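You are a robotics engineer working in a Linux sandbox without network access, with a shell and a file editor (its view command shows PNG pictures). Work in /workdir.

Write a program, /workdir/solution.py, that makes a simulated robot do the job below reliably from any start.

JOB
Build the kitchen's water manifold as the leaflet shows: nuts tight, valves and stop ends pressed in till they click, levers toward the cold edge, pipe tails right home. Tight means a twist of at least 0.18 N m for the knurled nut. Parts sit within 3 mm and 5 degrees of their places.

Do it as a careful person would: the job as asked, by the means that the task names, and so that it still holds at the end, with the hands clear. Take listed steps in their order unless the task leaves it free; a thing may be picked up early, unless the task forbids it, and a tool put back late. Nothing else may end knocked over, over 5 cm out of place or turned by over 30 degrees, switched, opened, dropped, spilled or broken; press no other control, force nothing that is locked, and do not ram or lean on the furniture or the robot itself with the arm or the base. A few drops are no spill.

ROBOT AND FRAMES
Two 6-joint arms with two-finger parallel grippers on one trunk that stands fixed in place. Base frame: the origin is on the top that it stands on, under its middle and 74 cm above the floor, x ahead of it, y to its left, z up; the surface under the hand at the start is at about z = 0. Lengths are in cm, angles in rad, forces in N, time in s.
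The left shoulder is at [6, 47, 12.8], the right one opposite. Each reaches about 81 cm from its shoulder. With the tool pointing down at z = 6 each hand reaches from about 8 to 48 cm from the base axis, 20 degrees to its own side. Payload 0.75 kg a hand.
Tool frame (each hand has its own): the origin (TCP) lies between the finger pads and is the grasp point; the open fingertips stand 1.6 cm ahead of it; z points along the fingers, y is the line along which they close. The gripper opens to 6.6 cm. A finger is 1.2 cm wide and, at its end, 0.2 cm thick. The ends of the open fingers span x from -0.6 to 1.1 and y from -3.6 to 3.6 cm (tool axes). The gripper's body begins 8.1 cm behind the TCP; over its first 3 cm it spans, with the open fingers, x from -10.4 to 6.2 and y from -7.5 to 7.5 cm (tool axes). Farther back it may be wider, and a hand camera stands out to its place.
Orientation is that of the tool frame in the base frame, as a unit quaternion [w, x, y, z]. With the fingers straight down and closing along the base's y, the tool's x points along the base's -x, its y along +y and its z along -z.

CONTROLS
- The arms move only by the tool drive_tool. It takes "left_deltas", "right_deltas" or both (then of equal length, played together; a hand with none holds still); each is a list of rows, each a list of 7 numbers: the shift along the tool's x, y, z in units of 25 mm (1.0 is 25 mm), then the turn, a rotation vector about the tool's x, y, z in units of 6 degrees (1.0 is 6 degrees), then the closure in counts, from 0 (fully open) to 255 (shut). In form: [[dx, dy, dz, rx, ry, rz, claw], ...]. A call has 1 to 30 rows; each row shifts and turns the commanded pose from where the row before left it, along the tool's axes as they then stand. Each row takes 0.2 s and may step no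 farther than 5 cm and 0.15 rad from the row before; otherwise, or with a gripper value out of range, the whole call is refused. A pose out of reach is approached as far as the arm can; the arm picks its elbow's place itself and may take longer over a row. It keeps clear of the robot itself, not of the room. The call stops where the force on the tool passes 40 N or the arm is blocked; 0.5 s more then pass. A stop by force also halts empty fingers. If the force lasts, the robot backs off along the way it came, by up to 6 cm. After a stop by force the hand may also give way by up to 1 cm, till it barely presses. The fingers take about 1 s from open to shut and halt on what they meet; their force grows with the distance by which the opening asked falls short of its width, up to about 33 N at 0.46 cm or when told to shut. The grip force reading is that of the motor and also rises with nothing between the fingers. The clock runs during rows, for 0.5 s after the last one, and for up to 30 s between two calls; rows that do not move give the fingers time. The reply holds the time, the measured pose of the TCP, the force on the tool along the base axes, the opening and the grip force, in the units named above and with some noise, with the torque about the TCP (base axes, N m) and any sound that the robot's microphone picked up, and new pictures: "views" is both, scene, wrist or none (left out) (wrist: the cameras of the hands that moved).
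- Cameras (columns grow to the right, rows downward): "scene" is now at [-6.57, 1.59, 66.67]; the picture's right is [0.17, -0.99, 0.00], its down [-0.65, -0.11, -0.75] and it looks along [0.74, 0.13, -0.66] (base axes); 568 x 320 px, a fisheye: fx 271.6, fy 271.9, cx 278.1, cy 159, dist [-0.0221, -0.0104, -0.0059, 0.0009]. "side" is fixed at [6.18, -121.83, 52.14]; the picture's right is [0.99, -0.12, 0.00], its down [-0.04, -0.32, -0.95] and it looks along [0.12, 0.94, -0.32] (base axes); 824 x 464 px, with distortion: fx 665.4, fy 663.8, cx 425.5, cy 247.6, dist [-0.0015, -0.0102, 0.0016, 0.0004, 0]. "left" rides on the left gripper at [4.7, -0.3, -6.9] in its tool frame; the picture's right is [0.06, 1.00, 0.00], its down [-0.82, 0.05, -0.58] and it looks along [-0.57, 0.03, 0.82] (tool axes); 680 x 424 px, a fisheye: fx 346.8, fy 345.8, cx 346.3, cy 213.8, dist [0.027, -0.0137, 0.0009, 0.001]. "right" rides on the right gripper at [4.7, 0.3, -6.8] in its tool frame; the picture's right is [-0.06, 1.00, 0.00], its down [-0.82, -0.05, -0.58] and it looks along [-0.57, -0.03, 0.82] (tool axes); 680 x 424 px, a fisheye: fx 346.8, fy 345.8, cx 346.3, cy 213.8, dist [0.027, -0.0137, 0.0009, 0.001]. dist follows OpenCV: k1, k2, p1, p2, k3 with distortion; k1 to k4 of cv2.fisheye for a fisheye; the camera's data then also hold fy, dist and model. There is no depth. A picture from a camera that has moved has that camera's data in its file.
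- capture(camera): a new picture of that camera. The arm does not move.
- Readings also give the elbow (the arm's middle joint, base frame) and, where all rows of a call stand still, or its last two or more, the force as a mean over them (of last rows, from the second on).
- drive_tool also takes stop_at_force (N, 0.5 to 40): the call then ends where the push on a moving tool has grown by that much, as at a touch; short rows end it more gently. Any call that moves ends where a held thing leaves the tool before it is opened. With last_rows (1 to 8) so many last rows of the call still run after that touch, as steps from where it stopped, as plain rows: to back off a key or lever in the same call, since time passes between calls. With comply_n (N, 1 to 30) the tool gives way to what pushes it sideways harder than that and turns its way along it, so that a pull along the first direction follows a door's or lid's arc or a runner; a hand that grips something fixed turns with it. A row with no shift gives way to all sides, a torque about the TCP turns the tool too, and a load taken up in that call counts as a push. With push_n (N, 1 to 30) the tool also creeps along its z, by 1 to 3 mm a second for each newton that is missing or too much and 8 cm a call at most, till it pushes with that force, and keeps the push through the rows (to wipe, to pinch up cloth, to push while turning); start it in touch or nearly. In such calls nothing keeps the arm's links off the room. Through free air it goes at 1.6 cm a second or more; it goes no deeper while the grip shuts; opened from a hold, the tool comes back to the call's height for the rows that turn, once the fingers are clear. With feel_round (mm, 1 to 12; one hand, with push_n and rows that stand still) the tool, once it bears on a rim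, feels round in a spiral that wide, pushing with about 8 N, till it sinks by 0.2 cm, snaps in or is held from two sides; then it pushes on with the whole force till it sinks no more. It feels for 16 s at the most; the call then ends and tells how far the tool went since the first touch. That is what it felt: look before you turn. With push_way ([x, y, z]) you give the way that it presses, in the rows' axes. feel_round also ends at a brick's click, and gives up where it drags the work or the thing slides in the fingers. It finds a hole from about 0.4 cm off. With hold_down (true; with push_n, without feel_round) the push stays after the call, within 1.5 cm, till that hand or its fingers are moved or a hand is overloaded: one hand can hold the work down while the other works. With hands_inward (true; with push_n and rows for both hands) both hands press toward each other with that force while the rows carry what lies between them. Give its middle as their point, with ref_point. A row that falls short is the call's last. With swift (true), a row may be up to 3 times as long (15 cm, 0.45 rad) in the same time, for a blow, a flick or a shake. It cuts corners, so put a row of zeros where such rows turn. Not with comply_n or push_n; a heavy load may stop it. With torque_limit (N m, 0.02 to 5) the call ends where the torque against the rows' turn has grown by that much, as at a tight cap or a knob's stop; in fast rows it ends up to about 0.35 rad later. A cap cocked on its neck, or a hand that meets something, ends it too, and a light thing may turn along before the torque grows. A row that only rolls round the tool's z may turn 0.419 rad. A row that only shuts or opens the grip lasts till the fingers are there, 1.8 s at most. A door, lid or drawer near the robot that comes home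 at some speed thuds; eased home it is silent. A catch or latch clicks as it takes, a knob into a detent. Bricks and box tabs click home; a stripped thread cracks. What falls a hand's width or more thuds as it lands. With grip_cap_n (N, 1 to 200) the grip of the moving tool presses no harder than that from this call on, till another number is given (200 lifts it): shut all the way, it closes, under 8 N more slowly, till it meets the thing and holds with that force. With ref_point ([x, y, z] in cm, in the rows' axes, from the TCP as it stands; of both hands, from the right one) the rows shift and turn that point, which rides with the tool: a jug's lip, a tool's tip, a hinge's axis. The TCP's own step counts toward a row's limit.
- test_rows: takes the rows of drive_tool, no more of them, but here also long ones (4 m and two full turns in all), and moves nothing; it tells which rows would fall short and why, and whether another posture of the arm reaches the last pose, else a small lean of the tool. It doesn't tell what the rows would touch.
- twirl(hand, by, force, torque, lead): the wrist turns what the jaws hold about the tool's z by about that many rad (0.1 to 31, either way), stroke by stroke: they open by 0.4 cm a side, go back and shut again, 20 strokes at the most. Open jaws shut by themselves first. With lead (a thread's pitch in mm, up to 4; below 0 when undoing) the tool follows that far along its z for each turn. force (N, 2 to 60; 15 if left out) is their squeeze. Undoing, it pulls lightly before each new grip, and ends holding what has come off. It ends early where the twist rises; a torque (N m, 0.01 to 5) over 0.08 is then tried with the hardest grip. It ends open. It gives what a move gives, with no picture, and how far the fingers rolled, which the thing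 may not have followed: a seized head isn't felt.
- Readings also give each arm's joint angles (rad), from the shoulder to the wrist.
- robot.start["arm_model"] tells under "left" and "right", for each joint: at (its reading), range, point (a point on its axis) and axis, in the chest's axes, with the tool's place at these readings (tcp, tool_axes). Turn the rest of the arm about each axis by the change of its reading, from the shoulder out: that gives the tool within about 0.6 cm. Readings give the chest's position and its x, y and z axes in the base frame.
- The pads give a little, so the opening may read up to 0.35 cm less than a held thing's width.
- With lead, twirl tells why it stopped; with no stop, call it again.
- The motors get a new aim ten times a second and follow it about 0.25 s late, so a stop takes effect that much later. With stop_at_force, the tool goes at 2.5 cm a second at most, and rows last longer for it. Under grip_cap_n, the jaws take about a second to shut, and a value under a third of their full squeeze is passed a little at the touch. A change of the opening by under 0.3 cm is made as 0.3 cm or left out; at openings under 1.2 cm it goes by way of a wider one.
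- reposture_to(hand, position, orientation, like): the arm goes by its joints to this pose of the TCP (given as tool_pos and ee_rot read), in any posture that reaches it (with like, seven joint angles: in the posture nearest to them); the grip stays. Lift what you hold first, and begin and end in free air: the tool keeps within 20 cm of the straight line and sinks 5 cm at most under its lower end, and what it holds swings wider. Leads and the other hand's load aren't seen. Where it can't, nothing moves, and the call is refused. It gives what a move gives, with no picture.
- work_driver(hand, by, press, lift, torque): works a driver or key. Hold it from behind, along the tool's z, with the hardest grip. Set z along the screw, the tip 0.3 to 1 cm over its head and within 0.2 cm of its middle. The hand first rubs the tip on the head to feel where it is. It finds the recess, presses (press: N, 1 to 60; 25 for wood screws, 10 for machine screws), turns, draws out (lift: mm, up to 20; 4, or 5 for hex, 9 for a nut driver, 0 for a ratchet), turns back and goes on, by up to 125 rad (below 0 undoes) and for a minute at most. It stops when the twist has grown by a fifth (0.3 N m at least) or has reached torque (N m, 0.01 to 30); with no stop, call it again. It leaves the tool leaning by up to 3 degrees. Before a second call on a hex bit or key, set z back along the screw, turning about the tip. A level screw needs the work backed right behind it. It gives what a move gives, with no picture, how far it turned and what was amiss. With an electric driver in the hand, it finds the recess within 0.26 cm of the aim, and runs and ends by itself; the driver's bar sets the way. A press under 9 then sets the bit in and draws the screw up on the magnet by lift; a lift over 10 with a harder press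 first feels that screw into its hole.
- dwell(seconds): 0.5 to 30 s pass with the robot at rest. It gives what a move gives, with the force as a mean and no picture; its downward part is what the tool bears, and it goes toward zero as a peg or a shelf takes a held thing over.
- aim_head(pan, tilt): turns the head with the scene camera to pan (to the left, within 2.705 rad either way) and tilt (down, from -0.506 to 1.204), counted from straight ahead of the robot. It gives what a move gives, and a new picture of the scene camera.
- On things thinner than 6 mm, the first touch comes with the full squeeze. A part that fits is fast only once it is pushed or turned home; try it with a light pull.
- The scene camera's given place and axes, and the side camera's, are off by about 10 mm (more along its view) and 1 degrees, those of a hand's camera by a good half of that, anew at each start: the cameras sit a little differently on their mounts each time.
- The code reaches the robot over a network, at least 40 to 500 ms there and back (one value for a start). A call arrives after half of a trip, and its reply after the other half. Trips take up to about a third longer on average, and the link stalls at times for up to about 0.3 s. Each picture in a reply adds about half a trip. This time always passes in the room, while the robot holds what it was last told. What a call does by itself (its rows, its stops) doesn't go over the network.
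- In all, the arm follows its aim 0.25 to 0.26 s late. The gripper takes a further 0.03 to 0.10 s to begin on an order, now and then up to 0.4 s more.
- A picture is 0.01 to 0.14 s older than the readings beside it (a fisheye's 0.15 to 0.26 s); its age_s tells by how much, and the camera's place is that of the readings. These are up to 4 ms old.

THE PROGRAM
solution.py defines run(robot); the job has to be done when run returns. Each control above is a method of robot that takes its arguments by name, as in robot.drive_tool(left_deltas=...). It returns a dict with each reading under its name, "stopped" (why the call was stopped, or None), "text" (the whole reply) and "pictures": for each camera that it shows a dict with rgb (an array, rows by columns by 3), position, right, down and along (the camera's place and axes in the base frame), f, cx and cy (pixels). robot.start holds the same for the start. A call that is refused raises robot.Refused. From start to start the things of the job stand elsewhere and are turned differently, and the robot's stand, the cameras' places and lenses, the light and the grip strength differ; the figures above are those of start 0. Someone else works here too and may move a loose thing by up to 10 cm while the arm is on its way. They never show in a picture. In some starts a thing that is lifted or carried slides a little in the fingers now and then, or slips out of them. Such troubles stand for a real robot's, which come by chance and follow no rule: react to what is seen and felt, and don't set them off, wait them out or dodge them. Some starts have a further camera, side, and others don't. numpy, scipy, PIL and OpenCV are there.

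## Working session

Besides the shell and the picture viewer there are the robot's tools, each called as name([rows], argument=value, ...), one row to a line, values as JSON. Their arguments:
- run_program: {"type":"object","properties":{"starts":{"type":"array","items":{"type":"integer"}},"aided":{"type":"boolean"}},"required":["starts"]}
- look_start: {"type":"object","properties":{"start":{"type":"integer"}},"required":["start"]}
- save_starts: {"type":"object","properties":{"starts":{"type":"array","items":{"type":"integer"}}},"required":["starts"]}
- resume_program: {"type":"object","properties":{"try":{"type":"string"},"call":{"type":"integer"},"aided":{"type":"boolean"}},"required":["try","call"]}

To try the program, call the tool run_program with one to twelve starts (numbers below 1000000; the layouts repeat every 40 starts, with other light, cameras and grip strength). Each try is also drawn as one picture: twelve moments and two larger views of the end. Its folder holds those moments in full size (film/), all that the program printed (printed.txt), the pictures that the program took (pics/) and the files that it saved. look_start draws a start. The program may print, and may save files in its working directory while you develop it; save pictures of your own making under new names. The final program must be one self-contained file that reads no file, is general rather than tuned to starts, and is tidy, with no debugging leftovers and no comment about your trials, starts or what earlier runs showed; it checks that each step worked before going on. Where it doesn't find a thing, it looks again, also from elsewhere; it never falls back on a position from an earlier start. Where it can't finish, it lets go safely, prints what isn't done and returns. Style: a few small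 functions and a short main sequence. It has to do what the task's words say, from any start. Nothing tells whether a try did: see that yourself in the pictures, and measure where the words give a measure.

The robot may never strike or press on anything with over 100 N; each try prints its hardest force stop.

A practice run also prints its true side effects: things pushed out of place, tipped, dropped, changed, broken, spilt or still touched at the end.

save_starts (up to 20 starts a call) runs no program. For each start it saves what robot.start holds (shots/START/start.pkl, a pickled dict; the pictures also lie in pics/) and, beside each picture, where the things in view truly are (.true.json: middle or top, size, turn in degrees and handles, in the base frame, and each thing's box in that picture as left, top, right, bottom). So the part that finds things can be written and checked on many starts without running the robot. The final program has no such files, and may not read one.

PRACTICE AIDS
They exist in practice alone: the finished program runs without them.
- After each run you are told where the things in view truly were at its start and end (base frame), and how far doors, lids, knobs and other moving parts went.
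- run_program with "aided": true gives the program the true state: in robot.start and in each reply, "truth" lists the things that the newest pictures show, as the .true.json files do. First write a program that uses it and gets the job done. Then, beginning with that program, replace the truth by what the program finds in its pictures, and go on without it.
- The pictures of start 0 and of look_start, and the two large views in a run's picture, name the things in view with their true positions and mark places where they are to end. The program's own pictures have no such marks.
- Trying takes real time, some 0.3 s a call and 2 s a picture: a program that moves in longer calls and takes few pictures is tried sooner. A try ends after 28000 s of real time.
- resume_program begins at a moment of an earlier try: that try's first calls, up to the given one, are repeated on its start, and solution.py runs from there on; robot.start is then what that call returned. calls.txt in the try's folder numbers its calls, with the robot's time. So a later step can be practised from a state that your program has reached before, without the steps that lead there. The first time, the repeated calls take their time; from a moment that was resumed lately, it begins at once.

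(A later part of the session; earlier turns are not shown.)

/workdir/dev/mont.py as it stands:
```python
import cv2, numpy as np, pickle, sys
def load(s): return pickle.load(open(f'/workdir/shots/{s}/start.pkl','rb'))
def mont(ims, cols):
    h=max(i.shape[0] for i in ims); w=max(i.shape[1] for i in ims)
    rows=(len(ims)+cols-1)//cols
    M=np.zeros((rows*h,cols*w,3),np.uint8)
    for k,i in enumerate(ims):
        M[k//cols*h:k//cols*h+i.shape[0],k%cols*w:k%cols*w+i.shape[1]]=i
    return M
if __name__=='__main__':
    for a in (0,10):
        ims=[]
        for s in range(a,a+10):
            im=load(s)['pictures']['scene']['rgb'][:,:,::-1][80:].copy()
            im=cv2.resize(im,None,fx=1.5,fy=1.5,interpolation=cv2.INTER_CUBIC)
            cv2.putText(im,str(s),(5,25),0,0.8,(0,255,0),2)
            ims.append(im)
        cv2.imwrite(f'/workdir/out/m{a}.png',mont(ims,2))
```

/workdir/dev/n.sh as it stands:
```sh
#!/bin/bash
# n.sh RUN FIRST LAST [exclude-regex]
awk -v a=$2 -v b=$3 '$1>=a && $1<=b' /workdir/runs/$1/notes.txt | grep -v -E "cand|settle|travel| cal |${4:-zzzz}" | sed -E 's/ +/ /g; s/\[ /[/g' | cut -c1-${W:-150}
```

View /workdir/runs/024_start0/film.png

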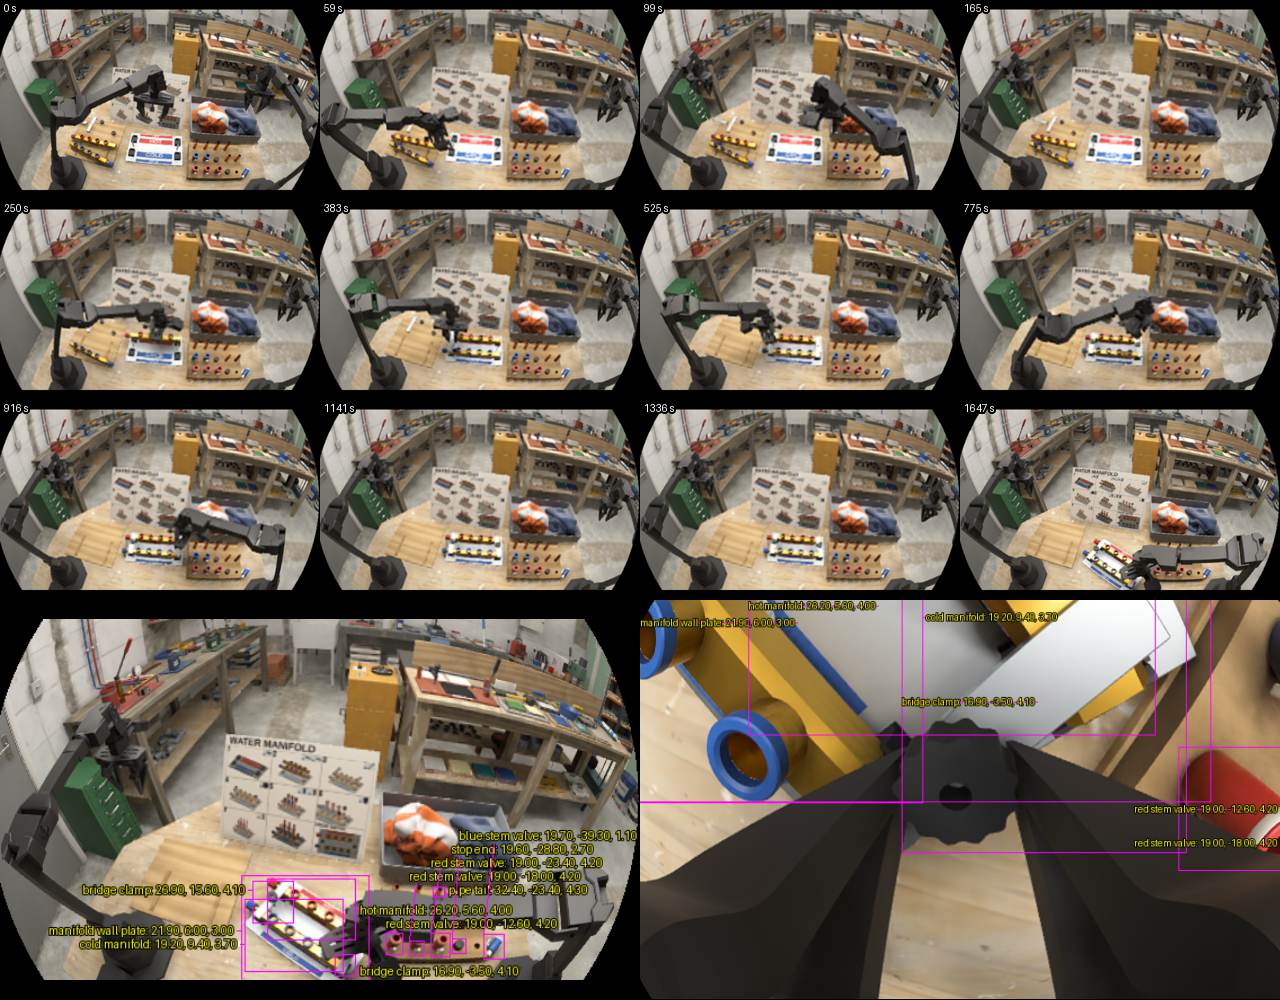

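```bash
cd /workdir; cat dev/lib.py; cat > dev/j.py <<'E'
import pickle,sys,numpy as np
np.set_printoptions(precision=2,suppress=True,linewidth=200)
run,side,a,b=sys.argv[1],sys.argv[2],int(sys.argv[3]),int(sys.argv[4])
L=pickle.load(open(f'/workdir/runs/{run}/log.pkl','rb'))
off=int(sys.argv[5]) if len(sys.argv)>5 else 0
for i in range(a,b+1):
    n,kw,r=L[i-off]
    rows=kw.get(side+'_deltas')
    print(i,n[:5],len(rows) if rows else '-',rows[-1][-1] if rows else '', np.array(r[side+'_tool_pos']),np.delete(r[side+'_joint angles'],2),np.array(r[side+'_force']).round(0),np.array(r[side+'_wrist_torque']),r[side+'_opening'],(r['stopped'] or '')[:60])
E
python3 dev/j.py 024_start0 left 309 316; python3 dev/j.py 024_start0 right 392 401; python3 - <<'E'
import pickle
L=pickle.load(open('/workdir/runs/024_start0/log.pkl','rb'))
print(L[315][2]['text']); print(L[400][2]['text'])
E
```

```text
import glob, pickle, sys, json
sys.path.insert(0,'/workdir/dev')
for _f in sorted(glob.glob('/workdir/src/[a-x]_*.py')): exec(compile(open(_f).read(),_f,'exec'))
from mont import mont, load
np.set_printoptions(precision=2, suppress=True, linewidth=200)
class Fake:
    def __init__(s,start): s.start=start
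def loadrun(d):
    d=glob.glob(f'/workdir/runs/{d}*')[0] if not d.startswith('/') else d
    log=pickle.load(open(d+'/log.pkl','rb'))
    files={c:sorted(glob.glob(d+f'/pics/*_{c}.png'),key=lambda f:int(f.split('/')[-1].split('_')[0])) for c in ('left','right','scene','side')}
    for n,kw,r in log:
        for c,p in r['pictures'].items(): p['file']=files[c].pop(0)
    return log
def mkview(arm,r):
    p=r['pictures'][arm.side]
    if 'rgb' not in p: p['rgb']=cv2.imread(p['file'])[:,:,::-1]
    arm.take(r); return View(arm)
def overlay(view,things,others=(),zoom=1,crop=None,reach=0.1,gamma=.75):
    im=(255*(view.rgb[:,:,::-1]/255)**gamma).astype(np.uint8); im=cv2.resize(im,None,fx=zoom,fy=zoom,interpolation=cv2.INTER_CUBIC); P=[]
    for t in things:
        e=Edges(view,t,[o for o in list(things)+list(others) if o is not t]); e.seek(t.pose,reach); uv=view.pixels(apply(t.pose,e.points)); P.append(uv)
        m=np.full(len(uv),9.); m[e.found]=e.misses(t.pose)
        for u,k in zip(uv,m): cv2.circle(im,(int((u[0]+.5)*zoom),int((u[1]+.5)*zoom)),1 if zoom>1.5 else 0,(0,255,0) if abs(k)<1.2 else (255,0,255),-1)
    if crop:
        c=(view.pixels(np.mean([apply(t.pose,np.vstack([s.corners for s in t.solids])).mean(0) for t in things],0))*zoom)
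        im=cv2.getRectSubPix(im,crop,(float(c[0]),float(c[1])))
    return im
def save(ims,cols,name='a'): cv2.imwrite(f'/workdir/out/{name}.png',mont(ims,cols))
def note(*a): print(*a)
def runviews(d,first=0):
    log=loadrun(d); st=log[0][2]; arms={s:Arm(Fake(st),s) for s in ('left','right')}
    cal=pickle.load(open(glob.glob(f'/workdir/runs/{d}*')[0]+'/cal.pkl','rb'))
    for s,a in arms.items(): a.offsets,a.mount=cal[s]
    V=[]
    for i,(n,kw,r) in enumerate(log):
        for s in r['pictures']:
            if s in arms and i>first and n!='capture': v=mkview(arms[s],r); v.call=i; V.append(v)
    return V,cal,log
def ortho(v,pose,xr,yr,res=.02,gamma=.7,grid=1):
    X=np.stack(np.meshgrid(np.arange(xr[0],xr[1],res),np.arange(yr[1],yr[0],-res),[0.]),-1)[:,:,0]
    o=cv2.remap(v.rgb,v.pixels(apply(pose,X)).astype(np.float32),None,cv2.INTER_CUBIC); o=(255*np.clip(o/255,0,1)**gamma).astype(np.uint8)[:,:,::-1].copy()
    for x in np.arange(np.ceil(xr[0]),xr[1],grid):
        u=int((x-xr[0])/res); cv2.putText(o,'%g'%x,(u-4,12),0,.35,(0,255,0))
        for y in np.arange(np.ceil(yr[0]),yr[1],grid): cv2.circle(o,(u,int((yr[1]-y)/res)),1,(0,255,0),-1)
    for y in np.arange(np.ceil(yr[0]),yr[1],grid): cv2.putText(o,'%g'%y,(0,int((yr[1]-y)/res)+3),0,.35,(0,255,0))
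    return o
U=np.array([DEG]*3+[1]*3)
309 drive 1 255 [31.35 -3.95  7.3 ] [1.1  0.73 0.97 0.03 1.3  2.78] [-2.  4.  8.] [-0.21 -0.16  0.07] 2.43 
310 drive 2 255 [31.35 -3.95  7.3 ] [1.1  0.73 0.97 0.03 1.3  2.78] [-2.  4.  8.] [-0.17 -0.08 -0.03] 2.43 
311 drive 30 255 [31.27 -4.35  7.12] [ 1.11  0.79  0.86 -0.    1.4  -0.97] [  9. -16.   5.] [0.33 0.22 0.02] 2.43 
312 drive 14 255 [31.21 -4.    7.12] [ 1.11  0.74  0.96  0.01  1.31 -2.8 ] [  6. -12.  -1.] [-0.26 -0.17  0.01] 2.43 
313 drive 2 124 [31.04 -3.66  6.63] [ 1.11  0.74  0.97  0.01  1.32 -2.8 ] [  4. -10.  -0.] [0.22 0.07 0.  ] 3.42 
314 drive 30 124 [31.54 -4.2   6.42] [1.1  0.82 0.84 0.04 1.41 0.87] [  9. -18.   1.] [ 0.22  0.02 -0.03] 3.42 
315 drive 15 124 [31.05 -4.06  6.18] [1.11 0.77 0.94 0.02 1.33 2.15] [-4.  8. -0.] [-0.12 -0.2  -0.6 ] 3.84 stopped in row 14 (left hand): the arm was blocked; the comm
316 repos -  [31.05 -4.06  6.19] [1.11 0.77 0.94 0.02 1.33 2.13] [-6. 12.  0.] [-0.25 -0.14 -0.89] 3.72 
392 drive 2 255 [31.35 -3.08  6.17] [ 1.07  0.59  1.25 -0.07  1.29 -2.8 ] [ 4. 10. -1.] [-0.1   0.21 -0.02] 2.36 
393 drive 30 255 [32.35 -2.59  6.19] [ 1.06  0.61  1.23 -0.07  1.27  0.89] [ 5. 13.  4.] [0.11 0.07 0.04] 2.36 
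394 drive 15 255 [31.71 -3.3   6.17] [ 1.06  0.59  1.25 -0.07  1.29  2.8 ] [ 6. 12. -0.] [0.02 0.07 0.03] 2.36 
395 drive 2 124 [31.74 -3.26  6.19] [ 1.06  0.59  1.25 -0.07  1.29  2.8 ] [ 6. 12. -2.] [-0.16  0.13 -0.01] 3.46 
396 drive 30 124 [31.67 -2.17  6.4 ] [ 1.07  0.6   1.23 -0.06  1.27 -0.88] [ 5. 10.  0.] [ 0.16 -0.09  0.  ] 3.46 
397 drive 15 124 [31.52 -3.01  6.17] [ 1.07  0.6   1.25 -0.07  1.29 -2.79] [ 7. 13. -1.] [ 0.23 -0.06 -0.02] 3.46 
398 drive 2 255 [31.42 -3.05  6.17] [ 1.07  0.59  1.26 -0.07  1.28 -2.8 ] [ 6. 13.  0.] [-0.2   0.03  0.04] 2.36 
399 drive 30 255 [32.85 -2.47  6.38] [ 1.06  0.61  1.22 -0.08  1.27  0.88] [11. 18.  1.] [ 0.02 -0.12  0.13] 2.28 
400 drive 15 255 [33.42 -4.37  6.33] [ 1.04  0.59  1.25 -0.1   1.3   2.04] [ 0. -2. -0.] [0.13 0.06 0.02] 0.0 stopped in row 10 (right hand): the held thing left the tool
401 repos -  [33.42 -4.38  6.33] [ 1.04  0.59  1.25 -0.1   1.3   2.04] [ 0. -1. -1.] [ 0.1  -0.02  0.02] 0.0 
time: 766.7
left_tool_pos: [31.05, -4.06, 6.18]
left_ee_rot: [-0.013, -0.502, 0.863, -0.049]
left_force: [-3.6, 7.7, -0.2]
left_wrist_torque: [-0.12, -0.2, -0.6]
left_opening: 3.84
left_grasp_force: 19.5
left_joint angles: [1.108, 0.771, 0.0, 0.937, 0.021, 1.333, 2.155]
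left_elbow: [17.18, 24.51, 30.2]
right_tool_pos: [34.87, -52.92, 26.62]
right_ee_rot: [0.002, 0.007, 1.0, -0.031]
right_force: [0.0, 0.2, -0.7]
right_wrist_torque: [-0.03, -0.01, -0.03]
right_opening: 6.61
right_grasp_force: 0.1
right_joint angles: [-0.162, -0.218, 0.0, 1.682, -0.059, 1.663, -0.155]
right_elbow: [5.31, -46.9, 43.4]
left joints allow a turn about the tool's z of: [5.236, -0.873]
chest position: [-0.0, 0.0, 12.8]
chest axes: [[1.0, 0.0, 0.0], [0.0, 1.0, 0.0], [0.0, 0.0, 1.0]]
head pan, tilt: [0.168, 0.717]
stops so far: 1
stopped in row 14 (left hand): the arm was blocked; the commanded pose is now the measured one
time: 1039.2
left_tool_pos: [35.29, 51.79, 26.62]
left_ee_rot: [0.026, 0.003, 1.0, -0.007]
left_force: [0.5, -0.7, -0.8]
left_wrist_torque: [-0.01, 0.0, 0.0]
left_opening: 6.57
left_grasp_force: 0.2
left_joint angles: [-0.176, -0.232, 0.0, 1.696, 0.023, 1.63, -0.182]
left_elbow: [4.9, 46.8, 43.4]
right_tool_pos: [33.42, -4.37, 6.33]
right_ee_rot: [0.05, 0.467, 0.883, -0.002]
right_force: [0.0, -1.5, -0.4]
right_wrist_torque: [0.13, 0.06, 0.02]
right_opening: 0.0
right_grasp_force: 26.2
right_joint angles: [1.038, 0.595, 0.0, 1.25, -0.103, 1.297, 2.039]
right_elbow: [16.99, -28.3, 34.28]
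right joints allow a turn about the tool's z of: [0.873, -5.061]
chest position: [-0.0, 0.0, 12.8]
chest axes: [[1.0, 0.0, 0.0], [0.0, 1.0, 0.0], [0.0, 0.0, 1.0]]
head pan, tilt: [0.168, 0.717]
stops so far: 1
stopped in row 10 (right hand): the held thing left the tool; the commanded pose is now the measured one
```

```bash
cd /workdir; W=140 dev/n.sh 024_start29 1 460 "lower|checkpoint|locate|held " | head -70; echo; W=140 dev/n.sh 024_start17 1 125 "checkpoint" | head -40
```

```text
30 calibrated
60 SURVEY missing {}
60 plan hot manifold 0.68 left lean 0.0 [37.37 -0.91 1.4 ] False
63 spot hot manifold 0.93 233 [-0.33 0.39 -0.17 0.01 -0.04 0.06]
67 gripped 2.57 [-0.32 -0.15 0.2 -0.02 0.05 -0.02] [-0.17 -0.14 0.13 -0.06 -0.03 0.06]
83 RESULT hot manifold 0 4.0 0.91 230 [-0.58 0.11 -0.07 -0.02 -0.05 -0.06]
83 plan cold manifold 0.42 left lean 0.34 [29.46 -2.27 1.36] False
87 spot cold manifold 0.73 215 [0.28 0.17 0.03 0.04 -0.04 0.12]
91 gripped 2.57 [0.6 0.4 0.44 0.05 -0.11 0.16] [0.54 0.3 0.44 0.05 -0.09 0.19]
112 RESULT cold manifold 0 -4.0 0.82 206 [-0.4 1. -0.01 -0.09 -0. 0.12]
112 plan clamp 0.17 left lean 0.16 [31.53 9.21 3.01] False
115 spot clamp 0.95 105 [0.03 -0.16 0.32 0.03 0.01 -0.04]
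120 gripped 1.99 [-0.2 -0.06 0.43 -0.07 -0.07 -0.26] [-0.27 -0.15 0.43 -0.16 -0.04 -0.24]
139 RESULT clamp -10.8 0 0.88 46 [0.01 0.33 -0.27 0.07 0.01 0.1 ]
139 MISHAP no clamp is to be had
176 SURVEY missing {}
176 MISHAP no clamp is to be had
211 SURVEY missing {}
211 plan clamp 3.65 left lean 97.65 [22. 0. 22.] True
214 spot clamp 0.89 98 [0.01 0.11 0.05 -0.03 0.02 -0.05]
221 gripped 1.91 [-0.26 -0.41 0.09 0.05 -0.11 -0.18] [-0.42 -0.42 0.09 0.03 -0.07 -0.17]
228 offered 0.49 127 [-0.07 0.21 -0.37 -0.2 0.04 0.38]
232 gripped 1.95 [0.2 -0.05 -0.18 0.11 -0.02 0.09] [0.11 0.05 -0.13 0.09 -0.03 0.13]
237 plan clamp 0.18 right lean 0.28 [35.32 -12.25 2.97] False
263 RESULT clamp 10.8 0 0.87 58 [-0.01 0.11 -0.57 0.11 -0.02 -0.07]
263 plan nut 0.02 left lean 0.36 [31.47 9.03 4.48] False
269 spot nut 0.73 50 [0.57 0.71 -2.2 -0.03 0.1 0.08]
276 gripped 2.38 [0.02 -0.19 0.3 0.16 -0.02 0.05] [-0.06 -0.05 0.31 0.17 -0.05 0.23]
291 stroke [0.58 0.63 39.69 -0.2 0.05 0.7 ] 0.62 0.02 2.34 False
295 MISHAP the nut slipped out of the fingers
333 SURVEY missing {}
333 plan nut 0.01 left lean 0.15 [33.02 7.77 4.53] False
336 spot nut 0.75 50 [0.34 0.7 4.82 -0.01 0.05 0.04]
343 gripped 2.42 [0.04 -0.12 -0.38 0.1 0.05 0.01] [0.04 -0.12 -0.37 0.13 0.01 0.11]
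345 stroke [-0.7 0.16 39.51 0.05 -0.2 0.32] 0.65 0.01 2.42 False
351 stroke [-0.06 -0.3 39.15 0.07 0.15 0.05] 0.39 0.02 2.42 False
357 stroke [0.04 -0.45 39.03 0.09 0.15 0.13] 0.47 0.03 2.42 False
363 stroke [-0.29 -0.26 39.27 0.07 0.04 0.27] 0.61 0.03 2.34 False
369 stroke [0.08 -0.22 38.91 0.08 0.15 0.16] 0.5 0.02 2.34 False
375 stroke [-0.16 -0.16 39.52 0.08 0.15 0.13] 0.47 0.13 2.34 False
380 MISHAP the nut slipped out of the fingers
418 SURVEY missing {}
418 plan nut 0.3 left lean 0.15 [33.02 7.77 4.53] False
422 spot nut 0.7 48 [-0.13 -0.29 1.88 0.06 0.03 0.05]
429 gripped 2.38 [-0. 0.26 0.04 -0.06 -0.11 0.06] [-0.11 0.27 0.04 -0.09 -0.03 0.08]
433 MISHAP the plate is not where it was
437 MISHAP the nut slipped out of the fingers

30 calibrated
60 SURVEY missing {}
60 plan hot manifold 0.56 left lean 8.0 [34.63 -5.04 1.4 ] False
63 spot hot manifold 0.9 209 [-0.07 -0.02 -0.19 -0.02 0.04 -0. ]
70 gripped 2.58 [0.12 -0.05 0.78 -0.05 -0.18 0.04] [0.09 -0.05 0.46 -0.03 -0.18 0.12]
73 held 0.86 258 [-0.04 -0.21 -0.28 -0.01 0. -0.07]
73 locate plate 0.97 192 [0.08 -0.02 -0.13 -0.28 -0. 0.01]
74 STOP stopped in row 2 (left hand): the force on the tool passed its limit at 40 N (the readings are from after the stop); the commanded p
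74 MISHAP the left arm stopped in row 2 (left hand): the force on the tool passed its limit at 40 N (the readings are from after the stop); 
79 plan hot manifold 0.33 left lean 7.86 [34.6 -4.77 1.42] False
81 STOP stopped in row 3 (left hand): the force on the tool passed its limit at 40 N (the readings are from after the stop); the commanded p
81 MISHAP the left arm stopped in row 3 (left hand): the force on the tool passed its limit at 40 N (the readings are from after the stop); 
86 STOP stopped in row 3 (left hand): the force on the tool passed its limit at 40 N (the readings are from after the stop); the commanded p
86 MISHAP the left arm stopped in row 3 (left hand): the force on the tool passed its limit at 40 N (the readings are from after the stop); 
91 STOP stopped in row 4 (left hand): the force on the tool passed its limit at 40 N (the readings are from after the stop); the commanded p
91 MISHAP the left arm stopped in row 4 (left hand): the force on the tool passed its limit at 40 N (the readings are from after the stop); 
96 STOP stopped in row 3 (left hand): the force on the tool passed its limit at 40 N (the readings are from after the stop); the commanded p
96 MISHAP the left arm stopped in row 3 (left hand): the force on the tool passed its limit at 40 N (the readings are from after the stop); 
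101 plan hot manifold 1.03 left lean 7.86 [34.6 -4.77 1.42] False
103 held 0.87 273 [0.25 -11.89 0.47 0.03 0. 0.18]
103 MISHAP the hot manifold has slid in the fingers
107 plan hot manifold 3.81 left lean 4.06 [16. 2.5 0. ] False
109 STOP stopped in row 1 (left hand): the force on the tool passed its limit at 40 N (the readings are from after the stop); the commanded 
109 MISHAP the left arm stopped in row 1 (left hand): the force on the tool passed its limit at 40 N (the readings are from after the stop);
114 plan hot manifold 4.33 left lean 4.06 [16. -3.5 0. ] False
116 STOP stopped in row 3 (left hand): the force on the tool passed its limit at 40 N (the readings are from after the stop); the commanded 
116 MISHAP the left arm stopped in row 3 (left hand): the force on the tool passed its limit at 40 N (the readings are from after the stop);
121 STOP stopped in row 3 (left hand): the force on the tool passed its limit at 40 N (the readings are from after the stop); the commanded 
121 MISHAP the left arm stopped in row 3 (left hand): the force on the tool passed its limit at 40 N (the readings are from after the stop);
```

```bash
cd /workdir; python3 dev/j.py 024_start17 left 70 86 | cut -c1-170; python3 - <<'E'
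import pickle
L=pickle.load(open('/workdir/runs/024_start17/log.pkl','rb'))
print(L[74][2]['text'][-500:])
E
python3 dev/j.py 024_start29 left 288 296| cut -c1-170;
```

```text
70 drive 2 255 [32.34 23.18  3.06] [ 0.65  0.14  2.11  0.21  0.81 -1.07] [1. 0. 9.] [ 0.1   0.07 -0.08] 2.58 
71 drive 5 255 [32.32 23.18  5.29] [ 0.65  0.1   2.08  0.19  0.88 -1.05] [  1.   0. -12.] [-0.27 -0.22  0.05] 2.58 
72 repos -  [32.35 23.15  5.34] [ 0.65  0.1   2.08  0.19  0.88 -1.05] [ -0.   0. -12.] [-0.2  -0.24  0.06] 2.58 
73 drive 22 255 [34.86 -6.06  9.1 ] [ 1.04  0.97  0.46  0.11  1.58 -0.46] [-10.  18.  -7.] [ 0.17  0.23 -0.08] 2.58 
74 drive 2 255 [34.74 -5.24  4.67] [ 1.03  0.97  0.61  0.1   1.49 -0.48] [-11.  19.  -7.] [-0.25 -0.09 -0.01] 2.58 stopped in row 2 (left hand): the force on the tool pas
75 repos -  [34.69 -5.29  4.46] [ 1.03  0.98  0.59  0.11  1.5  -0.48] [-11.  18.  -6.] [-0.3  -0.17  0.02] 2.58 
76 drive -  [34.69 -5.31  4.46] [ 1.03  0.98  0.59  0.11  1.5  -0.48] [-10.  17.  -6.] [-0.27 -0.14  0.03] 2.58 
77 repos -  [34.84 -5.01  3.67] [ 1.03  0.99  0.61  0.1   1.49 -0.48] [ 11. -16.   9.] [ 0.43  0.04 -0.02] 2.58 
78 drive 1 255 [34.84 -4.97  3.7 ] [ 1.03  0.98  0.62  0.1   1.49 -0.48] [-3.  7. -9.] [-0.43 -0.26  0.15] 2.58 
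79 drive 2 255 [34.95 -4.96  6.86] [ 1.03  0.99  0.49  0.1   1.6  -0.47] [-12.  20.  -8.] [-0.34 -0.08 -0.03] 2.58 
80 repos -  [34.98 -4.95  6.85] [ 1.03  1.    0.49  0.1   1.6  -0.47] [-5.  8. -4.] [-0.14  0.05 -0.04] 2.58 
81 drive 6 255 [34.17 -3.83  5.78] [ 1.03  1.    0.5   0.1   1.65 -0.47] [-5.  8. -4.] [-0.06 -0.01  0.03] 2.58 stopped in row 3 (left hand): the force on the tool passed
82 repos -  [34.46 -3.2   4.02] [ 1.02  1.01  0.56  0.1   1.62 -0.48] [  9. -13.  -4.] [ 0.16  0.09 -0.13] 2.58 
83 drive -  [34.45 -3.21  4.03] [ 1.02  1.01  0.56  0.1   1.62 -0.48] [  9. -11.  -3.] [ 0.1   0.08 -0.13] 2.58 
84 repos -  [34.3  -3.28  4.34] [ 1.02  1.02  0.52  0.1   1.65 -0.47] [-12.  22.  -5.] [-0.29 -0.14 -0.03] 2.58 
85 drive 1 255 [34.25 -3.73  4.98] [ 1.03  1.03  0.48  0.1   1.66 -0.47] [ 10. -17.  -4.] [ 0.18  0.09 -0.03] 2.58 
86 drive 3 255 [33.77 -2.95  4.53] [ 1.03  1.03  0.5   0.1   1.69 -0.46] [-8. 13. -6.] [0.2  0.11 0.02] 2.58 stopped in row 3 (left hand): the force on the tool passed i
ht_joint angles: [-0.171, -0.225, 0.0, 1.684, -0.024, 1.658, -0.168]
right_elbow: [5.1, -46.79, 43.41]
left joints allow a turn about the tool's z of: [2.443, -3.491]
chest position: [0.01, 0.0, 12.8]
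chest axes: [[1.0, 0.0, -0.0001], [0.0, 1.0, 0.0], [0.0001, 0.0, 1.0]]
head pan, tilt: [-0.119, 1.112]
stops so far: 1, the hardest at 40 N
stopped in row 2 (left hand): the force on the tool passed its limit at 40 N (the readings are from after the stop); the commanded pose is now the measured one
288 drive 1 255 [30.94  9.54  7.1 ] [0.96 0.41 1.54 0.04 1.21 2.77] [-0.  1. 16.] [ 0.13  0.01 -0.01] 2.3 
289 drive 2 255 [30.94  9.53  7.09] [0.96 0.41 1.54 0.04 1.21 2.77] [ 0. -0. 13.] [ 0.2   0.07 -0.04] 2.34 
290 drive 30 255 [30.99  9.29  6.71] [ 0.97  0.42  1.52  0.03  1.22 -1.  ] [ 10. -13.  -2.] [0.14 0.29 0.07] 2.34 
291 drive 14 255 [30.99  9.33  6.69] [ 0.97  0.41  1.54  0.04  1.19 -2.82] [ 10. -14.  -2.] [0.02 0.1  0.02] 2.34 
292 drive 2 124 [30.89  9.59  6.59] [ 0.96  0.41  1.55  0.04  1.2  -2.83] [ 4. -7. -2.] [-0.15 -0.22 -0.02] 3.43 
293 drive 30 124 [29.98 10.18  6.46] [0.97 0.43 1.53 0.05 1.28 0.81] [-18.  22.  11.] [ 0.09 -0.14 -0.56] 3.08 
294 drive 15 124 [28.63  8.73  6.64] [1.   0.41 1.55 0.09 1.22 2.76] [-13.  -5.  -0.] [ 0.08  0.12 -0.14] 3.2 
295 drive 2 255 [30.49  9.73  6.58] [0.97 0.41 1.55 0.05 1.21 2.77] [ 1. -4. -0.] [ 0.25  0.11 -0.06] 0.0 
296 drive 1 255 [30.5   9.73  6.57] [0.97 0.41 1.55 0.05 1.21 2.77] [ 2. -2.  2.] [ 0.04 -0.06 -0.04] 0.0 
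```

```bash
cd /workdir; cat dev/t6.py; python3 dev/t6.py 024_start17 0.7 73 103
```

```text
from lib import *
V,cal,log=runviews(sys.argv[1],0); calls=[int(a) for a in sys.argv[3:]]; f=float(sys.argv[2])
V=[v for v in V if v.call in calls]
ims=[cv2.resize(v.rgb[:,:,::-1].astype(np.uint8),None,fx=f,fy=f,interpolation=cv2.INTER_AREA) for v in V]
for v,im in zip(V,ims): cv2.putText(im,str(v.call),(5,20),0,.6,(0,255,0),2)
save(ims,3 if f<.8 else 2)
```

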